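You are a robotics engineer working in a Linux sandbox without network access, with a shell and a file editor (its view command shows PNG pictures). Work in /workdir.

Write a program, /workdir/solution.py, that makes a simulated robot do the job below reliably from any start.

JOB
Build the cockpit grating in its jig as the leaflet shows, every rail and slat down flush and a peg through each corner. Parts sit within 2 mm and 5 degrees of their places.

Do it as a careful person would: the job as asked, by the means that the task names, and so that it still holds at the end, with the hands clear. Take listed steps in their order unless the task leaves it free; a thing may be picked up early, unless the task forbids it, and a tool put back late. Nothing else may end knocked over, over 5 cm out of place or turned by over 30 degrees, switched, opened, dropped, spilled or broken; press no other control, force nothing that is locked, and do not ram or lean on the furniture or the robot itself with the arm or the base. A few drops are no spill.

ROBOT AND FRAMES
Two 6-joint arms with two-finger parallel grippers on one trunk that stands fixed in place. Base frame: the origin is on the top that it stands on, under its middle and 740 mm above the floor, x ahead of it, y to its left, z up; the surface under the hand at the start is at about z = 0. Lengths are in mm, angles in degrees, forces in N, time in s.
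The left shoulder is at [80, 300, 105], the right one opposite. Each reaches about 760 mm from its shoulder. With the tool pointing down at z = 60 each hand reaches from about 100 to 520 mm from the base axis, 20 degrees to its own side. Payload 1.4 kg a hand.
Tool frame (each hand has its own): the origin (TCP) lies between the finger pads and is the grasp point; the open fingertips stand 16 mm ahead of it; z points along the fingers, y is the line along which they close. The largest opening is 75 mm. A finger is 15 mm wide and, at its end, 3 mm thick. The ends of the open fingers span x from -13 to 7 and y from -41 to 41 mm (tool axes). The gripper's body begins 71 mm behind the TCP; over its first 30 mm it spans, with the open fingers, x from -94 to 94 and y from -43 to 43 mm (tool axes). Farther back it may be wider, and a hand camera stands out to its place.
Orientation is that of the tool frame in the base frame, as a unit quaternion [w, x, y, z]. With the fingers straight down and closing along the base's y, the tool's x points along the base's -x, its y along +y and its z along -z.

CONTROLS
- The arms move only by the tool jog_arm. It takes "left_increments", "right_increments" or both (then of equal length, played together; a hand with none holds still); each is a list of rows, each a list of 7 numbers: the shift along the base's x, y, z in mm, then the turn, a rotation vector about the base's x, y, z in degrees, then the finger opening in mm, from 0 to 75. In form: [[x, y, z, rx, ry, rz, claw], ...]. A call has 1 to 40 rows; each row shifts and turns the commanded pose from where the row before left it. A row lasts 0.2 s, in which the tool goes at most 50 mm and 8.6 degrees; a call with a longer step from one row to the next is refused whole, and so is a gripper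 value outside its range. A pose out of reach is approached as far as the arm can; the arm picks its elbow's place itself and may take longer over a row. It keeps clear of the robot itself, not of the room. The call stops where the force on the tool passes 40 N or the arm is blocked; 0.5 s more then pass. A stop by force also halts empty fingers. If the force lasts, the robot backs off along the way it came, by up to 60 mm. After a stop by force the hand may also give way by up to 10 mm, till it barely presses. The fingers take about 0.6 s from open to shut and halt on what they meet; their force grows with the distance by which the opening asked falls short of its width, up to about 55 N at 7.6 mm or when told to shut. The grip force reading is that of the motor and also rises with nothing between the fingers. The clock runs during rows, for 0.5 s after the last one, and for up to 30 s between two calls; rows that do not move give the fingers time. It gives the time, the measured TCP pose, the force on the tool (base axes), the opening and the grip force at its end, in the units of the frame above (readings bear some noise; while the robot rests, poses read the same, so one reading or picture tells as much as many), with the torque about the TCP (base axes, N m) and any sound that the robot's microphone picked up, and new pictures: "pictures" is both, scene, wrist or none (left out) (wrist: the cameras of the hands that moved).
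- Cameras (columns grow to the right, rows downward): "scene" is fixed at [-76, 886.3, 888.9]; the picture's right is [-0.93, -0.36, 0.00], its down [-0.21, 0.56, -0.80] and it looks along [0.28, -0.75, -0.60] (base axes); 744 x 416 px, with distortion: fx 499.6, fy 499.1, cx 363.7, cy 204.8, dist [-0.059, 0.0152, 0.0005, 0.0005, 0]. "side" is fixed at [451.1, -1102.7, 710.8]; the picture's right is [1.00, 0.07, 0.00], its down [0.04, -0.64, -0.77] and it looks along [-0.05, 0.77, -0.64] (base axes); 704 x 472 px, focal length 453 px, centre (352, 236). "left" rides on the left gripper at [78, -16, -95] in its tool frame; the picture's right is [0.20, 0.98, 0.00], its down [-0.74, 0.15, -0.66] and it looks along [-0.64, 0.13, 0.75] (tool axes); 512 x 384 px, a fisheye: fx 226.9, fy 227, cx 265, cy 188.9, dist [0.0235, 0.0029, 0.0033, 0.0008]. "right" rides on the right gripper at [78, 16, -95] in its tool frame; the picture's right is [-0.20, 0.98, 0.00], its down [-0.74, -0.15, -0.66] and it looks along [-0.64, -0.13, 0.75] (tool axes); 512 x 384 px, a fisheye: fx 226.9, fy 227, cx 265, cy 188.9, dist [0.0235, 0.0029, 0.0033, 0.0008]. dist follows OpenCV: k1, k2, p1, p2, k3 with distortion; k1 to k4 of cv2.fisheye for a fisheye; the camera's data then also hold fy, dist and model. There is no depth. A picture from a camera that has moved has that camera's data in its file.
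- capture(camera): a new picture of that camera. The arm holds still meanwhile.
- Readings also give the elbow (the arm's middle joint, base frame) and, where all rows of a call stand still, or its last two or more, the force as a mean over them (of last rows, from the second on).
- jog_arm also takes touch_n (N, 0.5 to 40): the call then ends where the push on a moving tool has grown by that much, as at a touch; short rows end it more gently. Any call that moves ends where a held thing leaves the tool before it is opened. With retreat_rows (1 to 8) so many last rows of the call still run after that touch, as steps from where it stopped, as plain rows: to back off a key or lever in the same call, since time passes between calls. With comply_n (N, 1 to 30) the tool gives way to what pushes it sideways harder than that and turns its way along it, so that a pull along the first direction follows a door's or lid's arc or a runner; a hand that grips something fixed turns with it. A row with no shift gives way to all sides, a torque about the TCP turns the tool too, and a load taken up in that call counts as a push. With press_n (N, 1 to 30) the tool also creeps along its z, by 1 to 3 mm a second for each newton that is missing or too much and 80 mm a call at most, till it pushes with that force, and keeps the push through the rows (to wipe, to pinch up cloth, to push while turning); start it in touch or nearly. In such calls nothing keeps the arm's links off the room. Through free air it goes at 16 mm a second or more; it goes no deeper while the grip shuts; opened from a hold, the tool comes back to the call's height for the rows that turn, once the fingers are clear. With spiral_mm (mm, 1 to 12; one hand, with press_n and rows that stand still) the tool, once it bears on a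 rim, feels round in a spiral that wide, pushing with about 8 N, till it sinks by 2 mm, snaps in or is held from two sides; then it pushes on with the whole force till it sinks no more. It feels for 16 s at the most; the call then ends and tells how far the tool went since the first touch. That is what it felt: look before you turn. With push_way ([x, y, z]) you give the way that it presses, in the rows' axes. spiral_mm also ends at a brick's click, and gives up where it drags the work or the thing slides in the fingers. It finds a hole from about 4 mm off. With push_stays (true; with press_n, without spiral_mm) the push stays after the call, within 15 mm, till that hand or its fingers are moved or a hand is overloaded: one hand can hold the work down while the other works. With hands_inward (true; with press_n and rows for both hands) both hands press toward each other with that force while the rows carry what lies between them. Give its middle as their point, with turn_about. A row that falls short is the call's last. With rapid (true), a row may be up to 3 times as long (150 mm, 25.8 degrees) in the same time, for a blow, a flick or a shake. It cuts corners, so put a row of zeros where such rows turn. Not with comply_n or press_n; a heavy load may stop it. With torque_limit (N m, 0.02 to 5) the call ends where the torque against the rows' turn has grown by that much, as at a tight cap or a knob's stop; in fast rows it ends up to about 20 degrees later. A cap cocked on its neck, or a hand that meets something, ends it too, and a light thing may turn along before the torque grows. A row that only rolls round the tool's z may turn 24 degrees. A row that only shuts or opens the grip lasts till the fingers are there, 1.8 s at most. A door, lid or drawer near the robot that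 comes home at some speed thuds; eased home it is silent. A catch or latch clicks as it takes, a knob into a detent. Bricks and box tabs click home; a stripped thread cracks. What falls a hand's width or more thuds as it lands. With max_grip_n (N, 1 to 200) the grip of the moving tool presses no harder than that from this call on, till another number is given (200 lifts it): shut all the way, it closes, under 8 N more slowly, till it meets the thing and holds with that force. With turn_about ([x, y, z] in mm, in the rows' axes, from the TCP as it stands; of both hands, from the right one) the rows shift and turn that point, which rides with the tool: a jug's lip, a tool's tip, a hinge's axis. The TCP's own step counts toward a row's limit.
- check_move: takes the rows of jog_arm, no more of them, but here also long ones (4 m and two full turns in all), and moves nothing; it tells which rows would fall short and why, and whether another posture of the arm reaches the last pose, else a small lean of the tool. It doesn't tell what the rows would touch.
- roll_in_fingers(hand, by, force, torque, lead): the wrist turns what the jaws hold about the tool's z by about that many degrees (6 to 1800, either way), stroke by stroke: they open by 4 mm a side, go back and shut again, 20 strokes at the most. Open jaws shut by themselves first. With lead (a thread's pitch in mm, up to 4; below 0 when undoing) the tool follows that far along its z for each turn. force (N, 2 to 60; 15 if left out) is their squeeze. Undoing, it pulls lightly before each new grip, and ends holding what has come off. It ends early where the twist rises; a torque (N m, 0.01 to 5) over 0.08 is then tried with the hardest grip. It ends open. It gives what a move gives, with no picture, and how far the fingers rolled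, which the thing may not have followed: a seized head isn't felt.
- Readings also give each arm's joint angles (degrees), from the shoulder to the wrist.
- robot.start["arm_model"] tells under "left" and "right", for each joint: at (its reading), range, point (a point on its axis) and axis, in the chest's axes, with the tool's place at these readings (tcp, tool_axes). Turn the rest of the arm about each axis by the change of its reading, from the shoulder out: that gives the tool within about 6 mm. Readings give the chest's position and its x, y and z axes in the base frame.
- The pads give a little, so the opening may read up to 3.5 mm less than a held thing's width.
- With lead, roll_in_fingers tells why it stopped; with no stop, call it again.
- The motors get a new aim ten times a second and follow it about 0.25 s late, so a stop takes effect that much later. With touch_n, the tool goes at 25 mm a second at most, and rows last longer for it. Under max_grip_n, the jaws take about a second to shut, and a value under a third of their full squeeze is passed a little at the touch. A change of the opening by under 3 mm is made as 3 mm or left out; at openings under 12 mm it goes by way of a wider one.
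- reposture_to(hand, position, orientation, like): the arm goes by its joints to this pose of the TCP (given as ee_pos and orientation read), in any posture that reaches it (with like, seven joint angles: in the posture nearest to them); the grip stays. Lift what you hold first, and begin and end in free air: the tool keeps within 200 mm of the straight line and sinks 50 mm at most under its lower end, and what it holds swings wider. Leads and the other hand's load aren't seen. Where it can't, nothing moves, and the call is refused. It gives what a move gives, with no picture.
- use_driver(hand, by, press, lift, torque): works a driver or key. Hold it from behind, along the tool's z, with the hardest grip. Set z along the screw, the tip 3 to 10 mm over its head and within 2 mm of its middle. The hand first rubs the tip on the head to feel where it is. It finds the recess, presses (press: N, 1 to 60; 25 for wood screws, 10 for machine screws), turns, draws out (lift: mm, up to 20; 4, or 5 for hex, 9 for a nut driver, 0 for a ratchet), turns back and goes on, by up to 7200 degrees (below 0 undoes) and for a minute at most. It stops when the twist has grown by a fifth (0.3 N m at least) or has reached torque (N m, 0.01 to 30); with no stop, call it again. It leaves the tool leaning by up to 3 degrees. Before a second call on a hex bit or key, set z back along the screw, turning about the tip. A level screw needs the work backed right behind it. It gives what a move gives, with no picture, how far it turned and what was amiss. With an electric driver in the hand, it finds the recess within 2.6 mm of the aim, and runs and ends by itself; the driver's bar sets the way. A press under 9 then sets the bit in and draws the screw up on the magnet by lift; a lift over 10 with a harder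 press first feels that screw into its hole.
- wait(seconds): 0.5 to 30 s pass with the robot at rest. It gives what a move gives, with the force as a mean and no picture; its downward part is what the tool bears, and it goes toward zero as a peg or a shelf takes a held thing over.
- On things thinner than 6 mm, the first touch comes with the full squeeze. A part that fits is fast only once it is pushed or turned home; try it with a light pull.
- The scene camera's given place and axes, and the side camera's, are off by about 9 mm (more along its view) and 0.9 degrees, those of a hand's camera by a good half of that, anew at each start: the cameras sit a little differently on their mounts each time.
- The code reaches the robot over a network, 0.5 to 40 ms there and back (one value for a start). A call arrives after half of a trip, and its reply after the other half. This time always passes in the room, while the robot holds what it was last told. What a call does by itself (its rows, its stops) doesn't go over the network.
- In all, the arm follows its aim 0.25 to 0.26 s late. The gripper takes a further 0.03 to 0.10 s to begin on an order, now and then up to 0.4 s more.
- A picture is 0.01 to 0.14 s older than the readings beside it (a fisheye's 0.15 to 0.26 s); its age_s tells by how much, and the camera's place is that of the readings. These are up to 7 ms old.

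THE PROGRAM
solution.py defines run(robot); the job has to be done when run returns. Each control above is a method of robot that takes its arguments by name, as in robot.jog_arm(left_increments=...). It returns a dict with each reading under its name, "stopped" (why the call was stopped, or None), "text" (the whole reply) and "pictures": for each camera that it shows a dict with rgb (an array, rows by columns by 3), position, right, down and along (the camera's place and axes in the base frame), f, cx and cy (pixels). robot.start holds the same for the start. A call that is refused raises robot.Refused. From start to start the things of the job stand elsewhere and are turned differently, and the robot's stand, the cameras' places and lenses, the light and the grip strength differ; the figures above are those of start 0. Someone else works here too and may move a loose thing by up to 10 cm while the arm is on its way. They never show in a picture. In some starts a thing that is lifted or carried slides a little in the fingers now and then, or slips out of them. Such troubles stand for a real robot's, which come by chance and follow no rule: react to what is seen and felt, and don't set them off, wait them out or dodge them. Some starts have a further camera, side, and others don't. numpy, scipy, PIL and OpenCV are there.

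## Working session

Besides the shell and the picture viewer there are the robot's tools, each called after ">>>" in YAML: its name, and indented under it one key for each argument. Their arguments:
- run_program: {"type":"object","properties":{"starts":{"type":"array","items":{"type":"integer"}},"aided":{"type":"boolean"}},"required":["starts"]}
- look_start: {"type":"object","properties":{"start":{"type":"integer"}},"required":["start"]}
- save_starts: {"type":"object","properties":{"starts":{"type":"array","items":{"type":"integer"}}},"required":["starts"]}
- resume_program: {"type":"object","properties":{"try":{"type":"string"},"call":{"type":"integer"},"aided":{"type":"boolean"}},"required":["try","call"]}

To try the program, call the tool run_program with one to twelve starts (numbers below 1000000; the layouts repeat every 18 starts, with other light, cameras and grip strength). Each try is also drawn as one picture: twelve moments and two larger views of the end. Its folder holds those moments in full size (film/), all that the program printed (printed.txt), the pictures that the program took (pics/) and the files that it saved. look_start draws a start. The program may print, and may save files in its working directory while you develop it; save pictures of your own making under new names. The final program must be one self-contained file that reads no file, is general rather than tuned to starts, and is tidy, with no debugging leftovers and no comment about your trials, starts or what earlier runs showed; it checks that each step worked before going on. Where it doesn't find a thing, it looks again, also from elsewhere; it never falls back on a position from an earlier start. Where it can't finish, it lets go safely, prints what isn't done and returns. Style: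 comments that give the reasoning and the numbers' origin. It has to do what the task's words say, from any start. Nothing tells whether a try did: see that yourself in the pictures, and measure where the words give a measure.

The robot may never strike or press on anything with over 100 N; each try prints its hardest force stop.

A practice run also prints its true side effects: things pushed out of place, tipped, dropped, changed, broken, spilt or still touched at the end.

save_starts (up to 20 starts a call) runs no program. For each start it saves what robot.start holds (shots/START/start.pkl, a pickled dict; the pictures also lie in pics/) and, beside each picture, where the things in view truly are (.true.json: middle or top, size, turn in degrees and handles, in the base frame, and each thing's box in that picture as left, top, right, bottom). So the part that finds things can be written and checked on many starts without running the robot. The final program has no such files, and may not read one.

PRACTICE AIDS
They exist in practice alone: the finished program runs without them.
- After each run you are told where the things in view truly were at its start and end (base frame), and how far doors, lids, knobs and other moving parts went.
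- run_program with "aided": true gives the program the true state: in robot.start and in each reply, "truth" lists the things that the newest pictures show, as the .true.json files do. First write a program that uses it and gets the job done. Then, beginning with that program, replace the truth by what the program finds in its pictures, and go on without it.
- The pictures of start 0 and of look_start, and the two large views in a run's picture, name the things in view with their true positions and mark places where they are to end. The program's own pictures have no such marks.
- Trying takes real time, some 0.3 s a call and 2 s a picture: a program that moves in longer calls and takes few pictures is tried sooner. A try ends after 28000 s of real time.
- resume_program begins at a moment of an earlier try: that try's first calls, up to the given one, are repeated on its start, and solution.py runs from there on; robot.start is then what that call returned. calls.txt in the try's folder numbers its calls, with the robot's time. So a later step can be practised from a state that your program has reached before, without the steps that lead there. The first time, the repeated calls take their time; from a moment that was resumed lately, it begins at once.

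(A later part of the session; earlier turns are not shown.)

>>> run_program:
  starts: [22,25,24,11,18,28,31,33]
  aided: true

```text
start 22: the program ran to its end; ended at 1070 s after 542 calls; force stops 0; side effects: none; picture: runs/029_start22/film.png
truly, at the start (base frame, mm): long rail middle [253.0, -33.0, 10.0], turned 10.0 degrees; long rail middle [406.0, 44.0, 10.0], turned 1.0 degrees; short rail middle [282.0, -467.0, 10.0], turned -88.0 degrees; short rail middle [161.0, -522.0, 10.0], turned -120.0 degrees; corner peg middle [561.0, -656.0, 17.0], turned 150.0 degrees; corner peg middle [510.0, -319.0, 17.0], turned -160.0 degrees; corner peg middle [353.0, -587.0, 17.0], turned 117.0 degrees; corner peg middle [680.0, -433.0, 17.0], turned -111.0 degrees; long bearer middle [330.0, 239.0, 10.0], turned -158.0 degrees; long bearer middle [395.0, 153.0, 10.0], turned 0.0 degrees; long bearer middle [537.0, 94.0, 10.0], turned -180.0 degrees; cross slat middle [335.0, -469.0, 10.0], turned -89.0 degrees; cross slat middle [457.0, -419.0, 10.0], turned -99.0 degrees; cross slat middle [305.0, -703.0, 10.0], turned 72.0 degrees; cross slat middle [513.0, -451.0, 10.0], turned -88.0 degrees; cross slat middle [569.0, -463.0, 10.0], turned 96.0 degrees
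truly, at the end (base frame, mm): long rail middle [396.0, -281.0, 22.0], turned 0.0 degrees; long rail middle [395.0, -100.0, 22.0], turned 180.0 degrees; short rail middle [528.0, -191.0, 22.0], turned 90.0 degrees; short rail middle [263.0, -191.0, 22.0], turned -90.0 degrees; corner peg middle [527.0, -101.0, 29.0], turned -158.0 degrees; corner peg middle [527.0, -281.0, 29.0], turned -143.0 degrees; corner peg middle [263.0, -281.0, 29.0], turned 162.0 degrees; corner peg middle [263.0, -101.0, 29.0], turned -157.0 degrees; long bearer middle [395.0, -233.0, 22.0], turned -180.0 degrees; long bearer middle [395.0, -191.0, 22.0], turned 0.0 degrees; long bearer middle [395.0, -149.0, 22.0], turned -180.0 degrees; cross slat middle [437.0, -191.0, 22.0], turned 90.0 degrees; cross slat middle [353.0, -191.0, 22.0], turned -90.0 degrees; cross slat middle [479.0, -191.0, 22.0], turned -90.0 degrees; cross slat middle [395.0, -191.0, 22.0], turned 90.0 degrees; cross slat middle [311.0, -191.0, 22.0], turned -90.0 degrees
The grating is built.

start 25: the program ran to its end; ended at 918 s after 491 calls; force stops 0; side effects: none; picture: runs/029_start25/film.png
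truly, at the start (base frame, mm): long rail middle [352.0, -32.0, 10.0], turned -174.0 degrees; long rail middle [392.0, 50.0, 10.0], turned 1.0 degrees; short rail middle [190.0, -424.0, 10.0], turned -89.0 degrees; short rail middle [311.0, -460.0, 10.0], turned -96.0 degrees; corner peg middle [119.0, -407.0, 17.0], turned -29.0 degrees; corner peg middle [746.0, -411.0, 17.0], turned 30.0 degrees; corner peg middle [608.0, -607.0, 17.0], turned -40.0 degrees; corner peg middle [571.0, -373.0, 17.0], turned 115.0 degrees; long bearer middle [401.0, 104.0, 10.0], turned 1.0 degrees; long bearer middle [395.0, 153.0, 10.0], turned 0.0 degrees; long bearer middle [591.0, 258.0, 10.0], turned 109.0 degrees; cross slat middle [386.0, -429.0, 10.0], turned -88.0 degrees; cross slat middle [439.0, -560.0, 10.0], turned -4.0 degrees; cross slat middle [442.0, -434.0, 10.0], turned 89.0 degrees; cross slat middle [501.0, -438.0, 10.0], turned -80.0 degrees; cross slat middle [381.0, -648.0, 10.0], turned -26.0 degrees
truly, at the end (base frame, mm): long rail middle [396.0, -100.0, 22.0], turned -180.0 degrees; long rail middle [396.0, -281.0, 22.0], turned 0.0 degrees; short rail middle [528.0, -190.0, 22.0], turned 90.0 degrees; short rail middle [263.0, -190.0, 22.0], turned -90.0 degrees; corner peg middle [263.0, -280.0, 29.0], turned 22.0 degrees; corner peg middle [527.0, -281.0, 29.0], turned 31.0 degrees; corner peg middle [263.0, -100.0, 29.0], turned 52.0 degrees; corner peg middle [527.0, -100.0, 29.0], turned 147.0 degrees; long bearer middle [396.0, -191.0, 22.0], turned 0.0 degrees; long bearer middle [396.0, -149.0, 22.0], turned 0.0 degrees; long bearer middle [396.0, -233.0, 22.0], turned 0.0 degrees; cross slat middle [396.0, -191.0, 22.0], turned 90.0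 degrees; cross slat middle [354.0, -191.0, 22.0], turned 90.0 degrees; cross slat middle [438.0, -190.0, 22.0], turned -90.0 degrees; cross slat middle [480.0, -191.0, 22.0], turned 90.0 degrees; cross slat middle [312.0, -190.0, 22.0], turned 90.0 degrees
The grating is built.

start 24: the program ran to its end; ended at 992 s after 542 calls; force stops 0; side effects: none; picture: runs/029_start24/film.png
truly, at the start (base frame, mm): long rail middle [424.0, -153.0, 10.0], turned -180.0 degrees; long rail middle [297.0, -41.0, 10.0], turned -8.0 degrees; short rail middle [99.0, -448.0, 10.0], turned -177.0 degrees; short rail middle [281.0, -531.0, 10.0], turned 71.0 degrees; corner peg middle [633.0, -537.0, 17.0], turned -172.0 degrees; corner peg middle [443.0, -453.0, 17.0], turned -159.0 degrees; corner peg middle [71.0, -507.0, 17.0], turned 132.0 degrees; corner peg middle [373.0, -773.0, 17.0], turned -40.0 degrees; long bearer middle [368.0, 51.0, 10.0], turned -176.0 degrees; long bearer middle [438.0, 230.0, 10.0], turned -163.0 degrees; long bearer middle [394.0, 109.0, 10.0], turned 6.0 degrees; cross slat middle [387.0, -562.0, 10.0], turned -92.0 degrees; cross slat middle [490.0, -822.0, 10.0], turned -162.0 degrees; cross slat middle [488.0, -496.0, 11.0], turned 92.0 degrees; cross slat middle [693.0, -687.0, 10.0], turned 93.0 degrees; cross slat middle [548.0, -510.0, 10.0], turned -93.0 degrees
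truly, at the end (base frame, mm): long rail middle [396.0, -200.0, 22.0], turned -180.0 degrees; long rail middle [395.0, -381.0, 22.0], turned 0.0 degrees; short rail middle [263.0, -291.0, 22.0], turned -90.0 degrees; short rail middle [528.0, -290.0, 22.0], turned 90.0 degrees; corner peg middle [527.0, -200.0, 29.0], turned -107.0 degrees; corner peg middle [263.0, -201.0, 29.0], turned -95.0 degrees; corner peg middle [263.0, -381.0, 29.0], turned -179.0 degrees; corner peg middle [527.0, -380.0, 29.0], turned -11.0 degrees; long bearer middle [396.0, -249.0, 22.0], turned -180.0 degrees; long bearer middle [395.0, -333.0, 22.0], turned -180.0 degrees; long bearer middle [396.0, -291.0, 22.0], turned 0.0 degrees; cross slat middle [438.0, -291.0, 22.0], turned -90.0 degrees; cross slat middle [354.0, -291.0, 22.0], turned -90.0 degrees; cross slat middle [480.0, -290.0, 22.0], turned 90.0 degrees; cross slat middle [311.0, -291.0, 22.0], turned -90.0 degrees; cross slat middle [396.0, -291.0, 22.0], turned 90.0 degrees
The grating is built.

start 11: the program ran to its end; ended at 1906 s after 948 calls; force stops 0; side effects: none; picture: runs/029_start11/film.png
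truly, at the start (base frame, mm): long rail middle [385.0, -45.0, 10.0], turned 2.0 degrees; long rail middle [360.0, 45.0, 10.0], turned 5.0 degrees; short rail middle [223.0, -469.0, 10.0], turned -89.0 degrees; short rail middle [294.0, -487.0, 10.0], turned 93.0 degrees; corner peg middle [216.0, -309.0, 17.0], turned -54.0 degrees; corner peg middle [369.0, -318.0, 17.0], turned -58.0 degrees; corner peg middle [410.0, -649.0, 17.0], turned 58.0 degrees; corner peg middle [616.0, -646.0, 17.0], turned -30.0 degrees; long bearer middle [398.0, 106.0, 10.0], turned 1.0 degrees; long bearer middle [307.0, 158.0, 10.0], turned -4.0 degrees; long bearer middle [283.0, 221.0, 10.0], turned 5.0 degrees; cross slat middle [364.0, -443.0, 10.0], turned -97.0 degrees; cross slat middle [418.0, -455.0, 10.0], turned -94.0 degrees; cross slat middle [465.0, -428.0, 10.0], turned -91.0 degrees; cross slat middle [528.0, -442.0, 10.0], turned -98.0 degrees; cross slat middle [707.0, -467.0, 10.0], turned 79.0 degrees
truly, at the end (base frame, mm): long rail middle [395.0, -100.0, 22.0], turned -180.0 degrees; long rail middle [396.0, -281.0, 22.0], turned 0.0 degrees; short rail middle [528.0, -190.0, 22.0], turned 90.0 degrees; short rail middle [263.0, -191.0, 22.0], turned -90.0 degrees; corner peg middle [263.0, -101.0, 29.0], turned -7.0 degrees; corner peg middle [263.0, -281.0, 29.0], turned -52.0 degrees; corner peg middle [527.0, -281.0, 29.0], turned 115.0 degrees; corner peg middle [527.0, -100.0, 29.0], turned 32.0 degrees; long bearer middle [395.0, -149.0, 22.0], turned 0.0 degrees; long bearer middle [395.0, -232.0, 22.0], turned 0.0 degrees; long bearer middle [395.0, -190.0, 22.0], turned 0.0 degrees; cross slat middle [354.0, -191.0, 22.0], turned 90.0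 degrees; cross slat middle [438.0, -191.0, 22.0], turned 90.0 degrees; cross slat middle [480.0, -190.0, 22.0], turned -90.0 degrees; cross slat middle [396.0, -191.0, 22.0], turned 90.0 degrees; cross slat middle [311.0, -191.0, 22.0], turned 90.0 degrees
stopped by tracer

start 18: the program ran to its end; ended at 1030 s after 539 calls; force stops 0; side effects: none; picture: runs/029_start18/film.png
truly, at the start (base frame, mm): long rail middle [365.0, -28.0, 10.0], turned -177.0 degrees; long rail middle [399.0, 43.0, 10.0], turned -4.0 degrees; short rail middle [165.0, -489.0, 10.0], turned -41.0 degrees; short rail middle [312.0, -486.0, 10.0], turned -94.0 degrees; corner peg middle [218.0, -277.0, 17.0], turned -162.0 degrees; corner peg middle [394.0, -623.0, 17.0], turned 140.0 degrees; corner peg middle [243.0, -615.0, 17.0], turned 78.0 degrees; corner peg middle [552.0, -656.0, 17.0], turned -15.0 degrees; long bearer middle [495.0, 136.0, 10.0], turned 7.0 degrees; long bearer middle [483.0, 202.0, 10.0], turned 3.0 degrees; long bearer middle [319.0, 312.0, 10.0], turned -177.0 degrees; cross slat middle [753.0, -488.0, 10.0], turned 78.0 degrees; cross slat middle [440.0, -700.0, 10.0], turned 20.0 degrees; cross slat middle [450.0, -422.0, 10.0], turned -81.0 degrees; cross slat middle [529.0, -407.0, 10.0], turned 91.0 degrees; cross slat middle [386.0, -466.0, 10.0], turned 81.0 degrees
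truly, at the end (base frame, mm): long rail middle [395.0, -101.0, 22.0], turned 180.0 degrees; long rail middle [395.0, -281.0, 22.0], turned 0.0 degrees; short rail middle [263.0, -191.0, 22.0], turned -90.0 degrees; short rail middle [528.0, -191.0, 22.0], turned 90.0 degrees; corner peg middle [263.0, -281.0, 29.0], turned -168.0 degrees; corner peg middle [527.0, -281.0, 29.0], turned -174.0 degrees; corner peg middle [263.0, -100.0, 29.0], turned -177.0 degrees; corner peg middle [527.0, -101.0, 29.0], turned 40.0 degrees; long bearer middle [395.0, -149.0, 22.0], turned 0.0 degrees; long bearer middle [395.0, -233.0, 22.0], turned 0.0 degrees; long bearer middle [395.0, -191.0, 22.0], turned 180.0 degrees; cross slat middle [353.0, -191.0, 22.0], turned -90.0 degrees; cross slat middle [311.0, -191.0, 22.0], turned 90.0 degrees; cross slat middle [437.0, -191.0, 22.0], turned 90.0 degrees; cross slat middle [395.0, -191.0, 22.0], turned -90.0 degrees; cross slat middle [479.0, -191.0, 22.0], turned 90.0 degrees
The grating is built.

start 28: the program ran to its end; ended at 1135 s after 591 calls; force stops 0; side effects: none; picture: runs/029_start28/film.png
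truly, at the start (base frame, mm): long rail middle [417.0, 353.0, 10.0], turned -178.0 degrees; long rail middle [266.0, 441.0, 10.0], turned 172.0 degrees; short rail middle [146.0, 59.0, 10.0], turned -97.0 degrees; short rail middle [250.0, -11.0, 10.0], turned 110.0 degrees; corner peg middle [559.0, -316.0, 17.0], turned -140.0 degrees; corner peg middle [580.0, -249.0, 17.0], turned 72.0 degrees; corner peg middle [409.0, -52.0, 17.0], turned -93.0 degrees; corner peg middle [403.0, -268.0, 17.0], turned 69.0 degrees; long bearer middle [389.0, 514.0, 10.0], turned 2.0 degrees; long bearer middle [400.0, 571.0, 10.0], turned 6.0 degrees; long bearer middle [483.0, 714.0, 10.0], turned -47.0 degrees; cross slat middle [354.0, -39.0, 10.0], turned -75.0 degrees; cross slat middle [688.0, -106.0, 10.0], turned 126.0 degrees; cross slat middle [462.0, -24.0, 10.0], turned -96.0 degrees; cross slat middle [528.0, -39.0, 10.0], turned -91.0 degrees; cross slat middle [565.0, -45.0, 10.0], turned -90.0 degrees
truly, at the end (base frame, mm): long rail middle [396.0, 120.0, 22.0], turned 0.0 degrees; long rail middle [395.0, 301.0, 22.0], turned -180.0 degrees; short rail middle [263.0, 210.0, 22.0], turned -90.0 degrees; short rail middle [528.0, 210.0, 22.0], turned 90.0 degrees; corner peg middle [527.0, 300.0, 29.0], turned -4.0 degrees; corner peg middle [263.0, 300.0, 29.0], turned -139.0 degrees; corner peg middle [527.0, 120.0, 29.0], turned -69.0 degrees; corner peg middle [263.0, 120.0, 29.0], turned 5.0 degrees; long bearer middle [395.0, 253.0, 22.0], turned 0.0 degrees; long bearer middle [395.0, 211.0, 22.0], turned 0.0 degrees; long bearer middle [396.0, 169.0, 22.0], turned 180.0 degrees; cross slat middle [480.0, 210.0, 22.0], turned 90.0 degrees;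 cross slat middle [354.0, 211.0, 22.0], turned -90.0 degrees; cross slat middle [438.0, 210.0, 22.0], turned -90.0 degrees; cross slat middle [312.0, 210.0, 22.0], turned -90.0 degrees; cross slat middle [396.0, 211.0, 22.0], turned 90.0 degrees
The grating is built.

start 31: the program ran to its end; ended at 1026 s after 543 calls; force stops 0; side effects: none; picture: runs/029_start31/film.png
truly, at the start (base frame, mm): long rail middle [361.0, -59.0, 10.0], turned -179.0 degrees; long rail middle [383.0, 7.0, 10.0], turned 0.0 degrees; short rail middle [91.0, -533.0, 10.0], turned 10.0 degrees; short rail middle [275.0, -532.0, 10.0], turned 63.0 degrees; corner peg middle [611.0, -561.0, 17.0], turned 89.0 degrees; corner peg middle [266.0, -728.0, 17.0], turned -18.0 degrees; corner peg middle [535.0, -368.0, 17.0], turned -64.0 degrees; corner peg middle [363.0, -384.0, 17.0], turned 19.0 degrees; long bearer middle [426.0, 56.0, 10.0], turned -2.0 degrees; long bearer middle [441.0, 129.0, 10.0], turned 1.0 degrees; long bearer middle [345.0, 207.0, 10.0], turned -161.0 degrees; cross slat middle [589.0, -782.0, 10.0], turned -43.0 degrees; cross slat middle [411.0, -494.0, 10.0], turned -95.0 degrees; cross slat middle [468.0, -508.0, 10.0], turned -96.0 degrees; cross slat middle [516.0, -479.0, 10.0], turned -91.0 degrees; cross slat middle [565.0, -495.0, 10.0], turned -90.0 degrees
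truly, at the end (base frame, mm): long rail middle [395.0, -150.0, 22.0], turned 180.0 degrees; long rail middle [394.0, -331.0, 22.0], turned 0.0 degrees; short rail middle [262.0, -240.0, 22.0], turned -90.0 degrees; short rail middle [527.0, -241.0, 22.0], turned 90.0 degrees; corner peg middle [527.0, -151.0, 29.0], turned 140.0 degrees; corner peg middle [263.0, -150.0, 29.0], turned 81.0 degrees; corner peg middle [527.0, -331.0, 29.0], turned -51.0 degrees; corner peg middle [263.0, -330.0, 29.0], turned 21.0 degrees; long bearer middle [395.0, -199.0, 22.0], turned 0.0 degrees; long bearer middle [394.0, -241.0, 22.0], turned 0.0 degrees; long bearer middle [394.0, -283.0, 22.0], turned 180.0 degrees; cross slat middle [589.0, -782.0, 10.0], turned -43.0 degrees; cross slat middle [352.0, -241.0, 22.0], turned -90.0 degrees; cross slat middle [478.0, -241.0, 22.0], turned 90.0 degrees; cross slat middle [394.0, -240.0, 22.0], turned -90.0 degrees; cross slat middle [437.0, -241.0, 22.0], turned 90.0 degrees
Not done: 1 x cross slat to fit

start 33: the program ran to its end; ended at 1015 s after 536 calls; force stops 0; side effects: none; picture: runs/029_start33/film.png
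truly, at the start (base frame, mm): long rail middle [380.0, 75.0, 10.0], turned 175.0 degrees; long rail middle [354.0, 158.0, 10.0], turned -1.0 degrees; short rail middle [247.0, -352.0, 10.0], turned -90.0 degrees; short rail middle [307.0, -371.0, 10.0], turned 92.0 degrees; corner peg middle [695.0, -340.0, 17.0], turned -149.0 degrees; corner peg middle [527.0, -534.0, 17.0], turned 171.0 degrees; corner peg middle [663.0, -410.0, 17.0], turned -38.0 degrees; corner peg middle [518.0, -219.0, 17.0], turned 105.0 degrees; long bearer middle [358.0, 209.0, 10.0], turned 0.0 degrees; long bearer middle [368.0, 265.0, 10.0], turned -8.0 degrees; long bearer middle [524.0, 367.0, 10.0], turned 9.0 degrees; cross slat middle [175.0, -286.0, 10.0], turned 108.0 degrees; cross slat middle [388.0, -309.0, 10.0], turned 98.0 degrees; cross slat middle [438.0, -344.0, 10.0], turned -89.0 degrees; cross slat middle [487.0, -357.0, 10.0], turned 89.0 degrees; cross slat middle [568.0, -358.0, 10.0], turned -99.0 degrees
truly, at the end (base frame, mm): long rail middle [395.0, 1.0, 22.0], turned 180.0 degrees; long rail middle [395.0, -180.0, 22.0], turned 0.0 degrees; short rail middle [263.0, -90.0, 22.0], turned -90.0 degrees; short rail middle [528.0, -90.0, 22.0], turned 90.0 degrees; corner peg middle [263.0, -180.0, 29.0], turned -87.0 degrees; corner peg middle [527.0, -180.0, 29.0], turned -133.0 degrees; corner peg middle [527.0, 0.0, 29.0], turned 5.0 degrees; corner peg middle [263.0, 0.0, 29.0], turned 149.0 degrees; long bearer middle [395.0, -131.0, 22.0], turned 0.0 degrees; long bearer middle [395.0, -89.0, 22.0], turned 0.0 degrees; long bearer middle [395.0, -47.0, 22.0], turned 0.0 degrees; cross slat middle [354.0, -90.0, 22.0], turned -90.0 degrees;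 cross slat middle [312.0, -90.0, 22.0], turned 90.0 degrees; cross slat middle [438.0, -90.0, 22.0], turned 90.0 degrees; cross slat middle [480.0, -90.0, 22.0], turned -90.0 degrees; cross slat middle [395.0, -89.0, 22.0], turned -90.0 degrees
The grating is built.
```

```bash
cd /workdir
cat dev/s.py; for s in 22 25 24 11 18 28 31 33; do f=runs/029_start$s/out.txt; echo "== $s: fetch $(grep -c FETCH $f) work $(grep -c WORK $f) mishap $(grep -c MISHAP $f) lost $(grep -c LOST $f) reject $(grep -c REJECT $f) press $(grep -c PRESS $f) swing $(grep -c SWING $f) survey $(grep -c SURVEYED $f) slide $(grep -c SLIDE $f) $(tail -1 $f)"; done
```

```text
"""one line per start: a letter code per event, plus the notable lines"""
import sys,glob,re
for d in sorted(glob.glob('/workdir/runs/%s_start%s'%(sys.argv[1],sys.argv[2] if len(sys.argv)>2 else '*'))):
    out=[]
    for l in open(d+'/out.txt'):
        n=(re.search(r'#(\d+)',l) or [0,''])[1]
        if 'FETCH' in l: m=re.search(r'FETCH (\S+) (\w).*askew (\S+)',l);out.append(' %s:%s%s%s'%(n,m[1],m[2],'~' if abs(float(m[3]))>5 else ''))
        elif 'WORK' in l: out.append('W')
        elif 'ran 6' in l: out.append('p')
        elif 'SETDOWN' in l: out.append('D')
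        elif 'ACCEPT' in l: out.append('+')
        elif 'REJECT' in l: out.append('[%s rej %s]'%(n,l.split()[3]))
        elif 'PRESS' in l: out.append('P')
        elif 'CHECK' in l: out.append(' %s:CHECK'%n)
        elif 'PUTBACK' in l: out.append('B')
        elif 'SLIDE' in l: out.append('~')
        elif 'SWING' in l: out.append(' %s:SWING'%n)
        elif 'LOST' in l: out.append('[%s lost %s]'%(n,l.split()[-1]))
        elif 'INSPECT' in l: out.append('I')
        elif 'SURVEYED' in l: out.append(' S%s%s'%(n,re.search(r'absent (\{.*?\})',l)[1].replace('{}','')))
        elif 'MISHAP' in l: out.append('[%s !%s]'%(n,l.split('Mishap: ')[-1].strip()[-28:]))
        elif '!!' in l: out.append('[!!%s]'%l.strip()[3:70])
        elif 'END cpu' in l: out.append(' '+l.strip()[:120])
        elif 'Error' in l: out.append(l)
    s=''.join(out);s=re.sub(r'(\[\d+ ![^\]]*\])\1+',r'\1*',s)
    print(d.split('/')[-1],s[:1800],'\n')
== 22: fetch 19 work 19 mishap 1 lost 1 reject 0 press 0 swing 0 survey 1 slide 1 #542 t1069 END cpu 110 mem 356 open {}
== 25: fetch 20 work 17 mishap 1 lost 1 reject 0 press 0 swing 0 survey 1 slide 0 #491 t917 END cpu 106 mem 376 open {}
== 24: fetch 21 work 17 mishap 1 lost 2 reject 0 press 0 swing 2 survey 1 slide 1 #542 t991 END cpu 120 mem 397 open {}
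== 11: fetch 40 work 17 mishap 3 lost 22 reject 0 press 0 swing 1 survey 1 slide 1 #948 t1905 END cpu 311 mem 370 open {}
== 18: fetch 19 work 17 mishap 1 lost 3 reject 1 press 1 swing 3 survey 1 slide 0 #539 t1030 END cpu 118 mem 371 open {}
== 28: fetch 23 work 17 mishap 0 lost 2 reject 1 press 1 swing 2 survey 1 slide 2 #591 t1135 END cpu 138 mem 390 open {}
== 31: fetch 20 work 16 mishap 2 lost 9 reject 0 press 0 swing 0 survey 1 slide 3 #543 t1026 END cpu 129 mem 376 open {'cross slat': [0]}
== 33: fetch 20 work 18 mishap 0 lost 0 reject 0 press 0 swing 0 survey 1 slide 1 #536 t1014 END cpu 118 mem 300 open {}
```

```bash
cd /workdir && grep -v "look\|glide\|ran \|  at \|gripped\|review\| END \[" runs/029_start11/out.txt | cut -c1-150 | awk 'NR>0' | head -150
```

```text
#50 t86 SURVEYED absent {} leads [] fingers []
#50 t86 FETCH lr(355,48) right tip [16.5  0.   4.5] tilt 10 askew 0 spots 0 q [ 46.  48. -31. -26.  -6. -39.]
#59 t122 PUTIN long rail 1 gap 9.0 q [  3.  20.  11. -42.   0.  -1.]
   #61 t126 WORK (-1, 1)
   #73 t147 ACCEPT lr(391,-275) [1. 0.] ['0.71/171'] ('truth', [395.0, -281.0, 22.0], 0, [12.0, 32.0])
#73 t147 FETCH lr(380,-41) right tip [-24.2   0.   14.7] tilt 0 askew -0 spots 163 q [ 36.  37. -14. -24.   1. -33.]
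#82 t161 SETDOWN [191.1 -719.3 0.0|0.0 0.0 -158.3] 9.0
    SLIDE [-0.5 0.1 -1.3|-0.0 3.0 -0.1]
#90 t176 FETCH lr(192,-718) right tip [29.5 -0.   4.2] tilt 0 askew -0 spots 0 q [-71.  40. -17. -25.   0.  94.]
#99 t193 PUTIN long rail 0 gap 9.0 q [ 29.  31.  -4. -28.   2. -28.]
   #101 t199 WORK (-1, 1)
   #113 t220 ACCEPT lr(390,-95) [ 0.7 -0.2] ['0.72/159'] ('truth', [395.0, -101.0, 22.0], 0, [12.0, 32.0])
#113 t220 FETCH sr(292,-482) right tip [29.5 -0.   4.2] tilt 0 askew 0 spots 0 q [-42.  12.  25. -38.   0. -44.]
#122 t234 PUTIN short rail 0 gap 9.0 q [ 33.  -3.  38. -35.   1.  59.]
   #124 t242 WORK (-1, -1)
   #133 t259 ACCEPT sr(259,-186) [1.2 0. ] ['0.70/131'] ('truth', [264.0, -191.0, 22.0], 0, [12.0, 32.0])
#133 t259 FETCH sr(220,-465) right tip [-25.5   0.    4.5] tilt 10 askew -0 spots 0 q [-45.  -8.  44. -45.  -7. -42.]
#142 t275 PUTIN short rail 1 gap 9.0 q [ 12.  49. -36. -16.  11.  79.]
   !! 143 stopped in row 7 (right hand): the held thing left the tool; the commanded pose is now the measured one | ['stopped in row 7 (right hand): t
   #143 t278 MISHAP <run_path>.Mishap: the short rail slipped out
   #143 t278 LOST sr(301,-451)
#143 t278 INSPECT [ 301.9 -451.1   94.6]
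    absent {} last ['sr(302,-437)[302.1 -437.6 20.0|141.9 -110.7 0.0]']
#148 t294 FETCH sr(302,-437) right tip [-29.5   0.   15.8] tilt 0 askew 0 spots 200 q [-33.   9.  28. -39.   0. -41.]
#157 t316 SETDOWN [284.2 -715.0 23.0|-78.8 98.4 -62.7] 3.5
   #166 t330 LOST sr(290,-717)
#166 t330 INSPECT [ 290.7 -717.1   18.7]
    absent {} last ['sr(305,-720)[305.5 -720.2 20.0|112.6 -140.4 0.0]']
#170 t346 FETCH sr(305,-720) right tip [-25.5   0.   15.5] tilt 10 askew 0 spots 200 q [-60.  49. -33. -24.  -7. -41.]
#182 t373 SETDOWN [190.2 -670.5 23.0|-93.7 77.3 -49.2] 3.5
   #191 t387 LOST sr(200,-666)
#191 t387 INSPECT [ 200.3 -666.6   18.7]
    absent {} last ['sr(214,-664)[214.2 -665.0 20.0|114.5 138.9 0.0]']
#195 t394 FETCH sr(214,-664) right tip [-12.5  -0.   15.8] tilt 0 askew 0 spots 200 q [-69.  45. -25. -21.   0.  -8.]
#205 t418 SETDOWN [116.2 -719.1 23.0|-70.9 -107.1 68.2] 3.5
   #214 t432 LOST sr(105,-722)
#214 t432 INSPECT [ 105.7 -722.3   18.7]
    absent {} last ['sr(94,-727)[94.2 -727.2 20.0|149.8 -99.8 0.0]']
#218 t446 FETCH sr(94,-727) right tip [-29.5   0.   15.8] tilt 0 askew 0 spots 200 q [-85.  42. -21. -23.   0.  20.]
#227 t469 SETDOWN [202.5 -669.3 23.0|-92.0 80.1 -51.0] 3.5
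   #236 t483 LOST sr(210,-668)
#236 t483 INSPECT [ 210.2 -668.4   18.7]
    absent {} last ['sr(223,-665)[223.2 -665.9 20.0|135.9 -118.1 0.0]']
#240 t498 FETCH sr(223,-665) right tip [-29.5   0.   15.8] tilt 0 askew 0 spots 200 q [-67.  35.  -9. -28.   0. -13.]
#249 t520 SETDOWN [313.6 -676.0 23.0|-97.4 70.6 -45.0] 3.5
   #258 t534 LOST sr(321,-673)
#258 t534 INSPECT [ 321.1 -673.3   18.7]
    absent {} last ['sr(334,-668)[334.0 -668.4 20.0|105.9 145.5 0.0]']
#262 t542 FETCH sr(334,-668) right tip [25.5  0.  15.5] tilt 10 askew 0 spots 200 q [-54.  40. -17. -33.  -3. -17.]
#271 t564 SETDOWN [169.9 -637.4 23.0|-72.6 -105.4 67.1] 3.5
   #280 t578 LOST sr(160,-640)
#280 t578 INSPECT [ 160.4 -640.1   18.7]
    absent {} last ['sr(144,-646)[144.5 -646.6 20.0|101.0 149.0 0.0]']
#284 t587 FETCH sr(144,-646) right tip [29.5  0.  15.8] tilt 0 askew 0 spots 200 q [-77.  26.   5. -33.   0.  10.]
#293 t610 SETDOWN [36.7 -694.4 23.0|-81.1 -95.5 60.9] 3.5
   #302 t624 LOST sr(27,-695)
#302 t624 INSPECT [  27.4 -695.4   18.7]
    absent {} last ['sr(14,-697)[14.2 -697.8 20.0|116.4 137.3 -0.0]']
#306 t633 FETCH sr(14,-697) right tip [-12.5  -0.   15.8] tilt 0 askew 0 spots 200 q [-95.  46. -27. -20.   0.  16.]
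#315 t656 SETDOWN [153.7 -633.1 23.0|-65.7 -112.4 71.6] 3.5
   #324 t670 LOST sr(149,-633)
#324 t670 INSPECT [ 149.8 -633.6   18.7]
    absent {} last ['sr(130,-644)[130.0 -644.5 20.0|89.2 156.4 -0.0]']
#328 t679 FETCH sr(130,-644) right tip [29.5  0.  15.8] tilt 0 askew 0 spots 200 q [-78.  25.   7. -33.   0.  20.]
#337 t702 SETDOWN [98.4 -724.0 23.0|-63.9 -114.1 72.7] 3.5
   #346 t716 LOST sr(90,-728)
#346 t716 INSPECT [  90.5 -728.3   18.7]
    absent {} last ['sr(73,-737)[73.7 -738.0 20.0|88.4 156.8 0.0]']
#351 t731 FETCH sr(73,-737) right tip [29.5  0.  15.8] tilt 0 askew 0 spots 200 q [-88.  44. -25. -21.   0.  30.]
#360 t754 SETDOWN [312.3 -771.9 23.0|-20.8 -143.3 91.3] 3.5
   #369 t768 LOST sr(309,-785)
#369 t768 INSPECT [ 309.6 -785.2   18.7]
    absent {} last ['sr(306,-796)[306.6 -796.1 20.0|178.1 -25.7 0.0]']
#373 t784 FETCH sr(306,-796) right tip [-19.4  -0.   10. ] tilt 30 askew 0 spots 200 q [-70.  54. -42. -33.  24.  51.]
#384 t809 SETDOWN [112.6 -590.2 23.0|-99.9 65.6 -41.8] 3.5
   #393 t823 LOST sr(117,-587)
#393 t823 INSPECT [ 117.8 -587.1   18.7]
    absent {} last ['sr(129,-584)[129.2 -584.9 20.0|-150.0 99.5 -0.0]']
#397 t831 FETCH sr(129,-584) right tip [-29.5   0.   15.8] tilt 0 askew 0 spots 200 q [-77.  13.  23. -38.   0.  11.]
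#406 t852 SETDOWN [263.4 -667.5 23.0|-91.8 80.3 -51.2] 3.5
   #415 t866 LOST sr(273,-665)
#415 t866 INSPECT [ 273.5 -665.1   18.7]
    absent {} last ['sr(287,-662)[287.6 -662.9 20.0|135.4 -118.6 0.0]']
#419 t874 FETCH sr(287,-662) right tip [-29.5   0.   15.8] tilt 0 askew 0 spots 200 q [-60.  42. -20. -23.   0. -21.]
#429 t897 SETDOWN [175.2 -724.8 23.0|-88.9 84.9 -54.1] 3.5
   #438 t911 LOST sr(183,-725)
#438 t911 INSPECT [ 183.2 -725.4   18.7]
    absent {} last ['sr(195,-724)[195.9 -724.6 20.0|124.6 129.9 -0.0]']
#442 t919 FETCH sr(195,-724) right tip [29.5  0.  15.8] tilt 0 askew 0 spots 200 q [-73.  47. -29. -19.   0. -13.]
#453 t944 SETDOWN [22.4 -696.5 23.0|-84.4 -91.2 58.1] 3.5
   #462 t958 LOST sr(12,-696)
#462 t958 INSPECT [  12.4 -697.    18.7]
    absent {} last ['sr(-2,-698)[-2.9 -698.9 20.0|132.7 -121.6 0.0]']
#466 t967 FETCH sr(-2,-698) right tip [-29.5   0.   15.8] tilt 0 askew 0 spots 200 q [-99.  36. -11. -27.   0.  15.]
#475 t989 SETDOWN [252.0 -661.5 23.0|-95.7 73.7 -47.0] 3.5
   #484 t1003 LOST sr(261,-657)
#484 t1003 INSPECT [ 261.5 -657.    18.7]
    absent {} last ['sr(274,-652)[274.6 -652.8 20.0|142.3 -110.2 0.0]']
#488 t1018 FETCH sr(274,-652) right tip [-29.5   0.   15.8] tilt 0 askew 0 spots 200 q [-60.  38. -14. -26.   0. -14.]
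#497 t1040 SETDOWN [100.9 -723.5 23.0|-78.8 98.3 -62.6] 3.5
   #506 t1054 LOST sr(108,-726)
#506 t1054 INSPECT [ 108.3 -726.1   18.7]
    absent {} last ['sr(121,-728)[121.2 -728.8 20.0|140.7 112.3 0.0]']
#511 t1071 FETCH sr(121,-728) right tip [29.5  0.  15.8] tilt 0 askew 0 spots 200 q [-83.  43. -23. -22.   0. -18.]
#520 t1092 SETDOWN [41.9 -563.5 23.0|-85.9 -89.2 56.8] 3.5
   #529 t1107 LOST sr(26,-562)
#529 t1107 INSPECT [  26.8 -563.    18.7]
    absent {} last ['sr(8,-563)[8.2 -563.5 20.0|129.7 -124.8 0.0]']
#533 t1121 FETCH sr(8,-563) right tip [-29.5   0.   15.8] tilt 0 askew 0 spots 200 q [-101.    8.   29.  -39.    0.   15.]
#542 t1144 SETDOWN [152.1 -538.2 23.0|-90.2 82.9 -52.8] 3.5
   #551 t1158 LOST sr(163,-537)
#551 t1158 INSPECT [ 163.5 -537.2   18.7]
    absent {} last ['sr(182,-533)[182.3 -533.4 20.0|132.4 -122.0 -0.0]']
#556 t1174 FETCH sr(182,-533) right tip [-29.5   0.   15.8] tilt 0 askew -0 spots 200 q [-65.   7.  31. -39.   0. -19.]
#565 t1196 SETDOWN [299.4 -610.6 23.0|-94.7 75.5 -48.1] 3.5
   !! 566 stopped in row 5 (right hand): the held thing left the tool; the commanded pose is now the measured one | ['stopped in row 5 (right hand): t
   #566 t1198 MISHAP <run_path>.Mishap: the short rail slipped out
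   #566 t1198 LOST sr(209,-553)
#566 t1198 INSPECT [ 209.5 -553.1   96.5]
    absent {} last ['sr(242,-527)[242.1 -527.0 0.0|0.0 0.0 -89.3]']
#571 t1214 FETCH sr(242,-527) right tip [-25.5   0.    4.5] tilt 10 askew -0 spots 0 q [-51.   5.  32. -46.  -6. -36.]
#580 t1228 PUTIN short rail 1 gap 9.0 q [ 12.  49. -36. -16.  11.  80.]
   #582 t1236 WORK (1, -1)
   #594 t1258 ACCEPT sr(523,-184) [ 0.8 -0.6] ['0.60/158'] ('truth', [526.0, -190.0, 22.0], 0, [12.0, 32.0])
#594 t1258 FETCH cp(365,-314) right tip [-2.3  0.  18.6] tilt 10 askew -0 spots 0 q [ -1.  10.  22. -36.  10.  80.]
#603 t1270 PUTIN corner peg 0 gap 9.0 q [ 10. -14.  42. -31.  11.  82.]
   #605 t1273 WORK (1, 1)
   #616 t1293 ACCEPT cp(259,-276) [ 0.7 -0.1] ['0.55/26'] ('truth', [262.0, -281.0, 29.0], 0, [12.0, 46.0])
#616 t1293 FETCH cp(213,-304) right tip [-4.   0.  19.2] tilt 0 askew 0 spots 0 q [ 10. -19.  50. -32.   1.  54.]
#625 t1305 PUTIN corner peg 1 gap 9.0 q [ 52.  10.  20. -31.   1.  55.]
   #627 t1309 WORK (1, 1)
   #638 t1327 ACCEPT cp(259,-96) [1.  0.6] ['0.63/24'] ('truth', [262.0, -99.0, 29.0], 0, [12.0, 46.0])
#638 t1327 FETCH cp(409,-644) right tip [-5.6  0.  20. ] tilt 10 askew 0 spots 0 q [-54.  49. -33. -18.  10. -97.]
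#648 t1346 PUTIN corner peg 2 gap 9.0 q [ -7.  41. -22. -21.  11. -96.]
   #650 t1350 WORK (-1, 1)
   #662 t1375 WORK (1, 1)
   #673 t1393 ACCEPT cp(524,-274) [0.5 1.2] ['0.71/21'] ('truth', [526.0, -281.0, 29.0], 0, [12.0, 46.0])
#673 t1393 FETCH cp(614,-640) right tip [ 4.7  0.  19.5] tilt 51 askew 0 spots 250 q [-31.  55. -33. -74.  -5.  -2.]
#683 t1409 SETDOWN [396.4 -661.2 0.0|0.0 0.0 -50.6] 9.0
#691 t1420 FETCH cp(397,-664) right tip [-6.9  0.  21.1] tilt 20 askew -0 spots 0 q [-60.  50. -31. -22.  20. -95.]
#700 t1435 PUTIN corner peg 3 gap 9.0 q [  12.   48.  -31.  -22.   21. -101.]
   #702 t1440 WORK (-1, 1)
   #711 t1455 ACCEPT cp(523,-94) [0.9 0.6] ['0.86/16'] ('truth', [526.0, -100.0, 29.0], 0, [12.0, 46.0])
#711 t1455 FETCH lb(393,110) right tip [-22.    0.    4.8] tilt 20 askew 0 spots 0 q [ 54.  54. -42. -26. -15. -49.]
#720 t1469 PUTIN long bearer 2 gap 9.0 q [ 28.  11.  23. -52.  -9. -25.]
   #722 t1473 WORK (1, 1)
   #734 t1496 ACCEPT lb(391,-143) [ 0.8 -0.4] ['0.75/205'] ('truth', [394.0, -148.0, 22.0], 0, [12.0, 32.0])
#734 t1496 FETCH lb(301,162) right tip [-18.6   0.    5. ] tilt 30 askew 0 spots 0 q [ 69.  53. -40. -24. -28. -70.]
#744 t1510 PUTIN long bearer 0 gap 9.0 q [ 15.  -3.  41. -67.  -8. -11.]
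   #746 t1515 WORK (1, 1)
```

```bash
cd /workdir && for s in 22 25 24 18 28 31 33; do python dev/s.py 029 $s; done; python dev/s.py 029 11 >/dev/null; grep -A40 "^#7[6-9]" runs/029_start11/out.txt | grep -v "look\|glide\|ran \|  at \|gripped\|review\| END \[\|WORK\|PUTIN\|ACCEPT" | cut -c1-130 | sort -u -k1,1 | head -5; grep "MISHAP\|LOST\|SWING" runs/029_start11/out.txt | tail -4 | cut -c1-150
```

```text
029_start22  S50 50:lr(245,-33)rW+ 72:lr(399,42)rD 90:lr(134,7)lW+ 111:sr(149,-520)r[!!120 stopped in row 5 (right hand): the held thing left the tool; th][120 !the short rail slipped out][120 lost sr(149,-520)]I 125:sr(270,-467)rW+ 148:sr(148,-517)rW+ 171:cp(500,-321)rW+ 192:cp(340,-587)rWpppppWpppppWpp+ 240:cp(548,-658)rWp+ 264:cp(669,-436)r~D 289:cp(279,284)lW+ 313:lb(390,152)rW+ 345:lb(531,91)lW+ 373:lb(325,239)rW+ 401:cs(324,-468)rWW+ 436:cs(291,-702)rW+ 460:cs(502,-452)rW~+ 482:cs(446,-420)rW+ 508:cs(558,-464)rW+ 535:CHECK #542 t1069 END cpu 110 mem 356 open {} 

029_start25  S50 50:lr(347,-29)rW+ 72:lr(386,52)rW+ 94:sr(310,-458)r[96 lost cs(385,-426)][96 !something has been moved]I 101:sr(310,-458)rW+ 121:sr(189,-423)rW+ 144:cp(117,-406)rW+ 164:cp(569,-368)rWpW+ 196:cp(608,-601)rD 214:cp(311,277)lW+ 238:cp(744,-404)rD 258:cp(308,-699)rW+ 281:lb(394,107)rW+ 304:lb(388,156)lW+ 332:lb(583,263)lD 352:lb(307,15)rW+ 375:cs(441,-430)rW+ 398:cs(382,-644)rW+ 419:cs(500,-433)rW+ 440:cs(361,-406)rW+ 463:cs(439,-555)rW+ 484:CHECK #491 t917 END cpu 106 mem 376 open {} 

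029_start24  S50 50:lr(297,-39)rW+ 71:lr(424,-151)rW+ 95:sr(283,-529)rW+ 115:sr(101,-446)rW+ 136:cp(73,-505)rWpppp+ 162:cp(444,-451)rW+ 184:cp(375,-771)rW+ 208:cp(635,-534)rD 227:cp(307,-698)rW+ 248:lb(368,52)rW+ 270:lb(394,111)rW+ 291:lb(438,232)lD 309:lb(351,19)rW+ 334:cs(389,-560)rWW+ 366:cs(490,-494)rW+ 387:cs(550,-508)rW+ 413:SWING[419 lost cs(493,-785)]I 426:cs(486,-789)r[433 ! for the hand than it seemed] 433:cs(487,-789)rD 456:cs(475,-574)rW+ 479:SWING[484 lost cs(652,-707)]I 491:cs(632,-697)r~~D 514:cs(287,-732)rW+ 535:CHECK #542 t991 END cpu 120 mem 397 open {} 

029_start18  S50 50:lr(358,-28)rW+ 73:lr(391,43)rW+ 97:sr(304,-486)rW+ 120:sr(157,-488)rW+ 141:cp(210,-277)rW+ 162:cp(234,-615)rWpp+ 185:cp(386,-623)rW+ 209:cp(544,-656)rWp+ 230:lb(488,136)lW+ 258:lb(476,202)lD 275:lb(374,40)rW+ 297:lb(313,312)lD 315:lb(278,104)rW+ 340:cs(443,-421)rWW+ 372:cs(378,-465)rW+ 394:cs(522,-407)rW+ 420:cs(432,-699)rD 442:cs(175,-708)rW+ 467:SWING[469 lost cs(745,-488)][469 !something has been moved]I 473:SWING[480 lost cs(687,-510)]I 487:SWING[494 lost cs(637,-518)]I 501:cs(639,-508)rW+ 523:CHECK[529 rej cp(256,-99)]P #539 t1030 END cpu 118 mem 371 open {} 

029_start28  S50 50:lr(254,440)lW+ 71:lr(404,351)lD 88:lr(138,698)lW+ 110:sr(134,57)lW+ 131:sr(239,-11)lW+ 152:cp(391,-268)rW+ 176:cp(397,-52)lW+ 197:cp(569,-249)rD 217:cp(140,136)lW+ 239:cp(548,-317)rD 257:cp(177,139)lW+ 281:lb(388,570)lW+ 303:lb(377,511)lW+ 324:SWING[332 lost lb(444,645)]I 339:lb(441,677)l~D 356:lb(342,645)lW+ 377:cs(343,-40)lWW+ 406:cs(451,-25)lW+ 430:cs(517,-39)r~W+ 452:cs(554,-45)rD 471:cs(287,-34)lW+ 493:SWING[499 lost cs(654,-149)]I 506:cs(664,-114)r~D~ 528:cs(390,20)lD 548:cs(429,28)lW+ 574:CHECK[581 rej cs(467,209)]P #591 t1135 END cpu 138 mem 390 open {} 

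029_start31  S50 50:lr(369,-52)rW+ 70:lr(390,14)r~W+ 93:sr(290,-526)r[!!102 stopped in row 7 (right hand): the held thing left the tool; th][102 !the short rail slipped out][102 lost sr(291,-526)]I 106:sr(106,-529)rWW~+ 135:sr(288,-524)rW+ 157:cp(375,-377)r[162 lost cs(425,-486)][162 !something has been moved]I 168:cp(375,-376)rWpppp+ 193:cp(283,-722)rWppp+ 218:cp(547,-358)rW+ 240:cp(626,-551)rD 259:cp(353,-747)rWpppp+ 286:lb(432,64)r~W+ 316:lb(349,214)rD 337:lb(332,77)rW+ 365:lb(446,137)rW+ 388:cs(333,-502)rW+ 409:cs(482,-499)rW+ 431:cs(530,-469)rW+ 458:cs(579,-484)r~D 478:cs(285,-731)rW+[505 lost cs(607,-771)]I 510:CHECK[518 lost cs(607,-771)]I[522 lost cs(607,-771)]I[526 lost cs(607,-771)]I[530 lost cs(607,-771)]I[534 lost cs(607,-771)]I[538 lost cs(607,-771)]I #543 t1026 END cpu 129 mem 376 open {'cross slat': [0]} 

029_start33  S50 50:lr(381,78)lW+ 71:lr(354,160)rW+ 97:sr(248,-348)rW+ 118:sr(309,-367)rW+ 143:cp(519,-215)rWpp+ 168:cp(529,-530)rW+ 197:cp(664,-406)rW+ 222:cp(697,-335)r~D 239:cp(431,-576)rWp+ 264:lb(525,371)lW+ 287:lb(359,213)lW+ 310:lb(368,268)lW+ 331:cs(488,-353)rW+ 357:cs(440,-340)rW+ 380:cs(390,-305)rD 399:cs(205,114)lW+ 421:cs(176,-282)rW+ 444:cs(570,-354)rD 468:cs(358,-700)rD 486:cs(360,-676)rWWW~+ 528:CHECK #536 t1014 END cpu 118 mem 300 open {} 

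    absent {} last ['cs(409,-443)[409.6 -443.5 0.0|-0.0 0.0 87.0]']
   !! 831 stopped in row 6 (right hand): the held thing left the tool; the commanded pose is now the measured one | ['stopped in r
   #831 t1667 MISHAP <run_path>.Mishap: the cross slat slipped out
#767 t1556 SETDOWN [200.7 83.8 0.0|0.0 0.0 -25.7] 9.0
#775 t1567 FETCH lb(200,84) right tip [-29.5   0.    4.2] tilt 0 askew -0 spots 0 q [ 67.  32.  -4. -30.   1. -91.]
   #831 t1667 MISHAP <run_path>.Mishap: the cross slat slipped out
   #831 t1667 LOST cs(415,-450)
#904 t1812 SWING cs(705,-460) 79 right to [659.6 -417.7 -0.2|-0.0 -0.0 14.1] tilt [48. 43. 39. 35. 31. 28. 25.]
   #912 t1828 LOST cs(659,-417)
```

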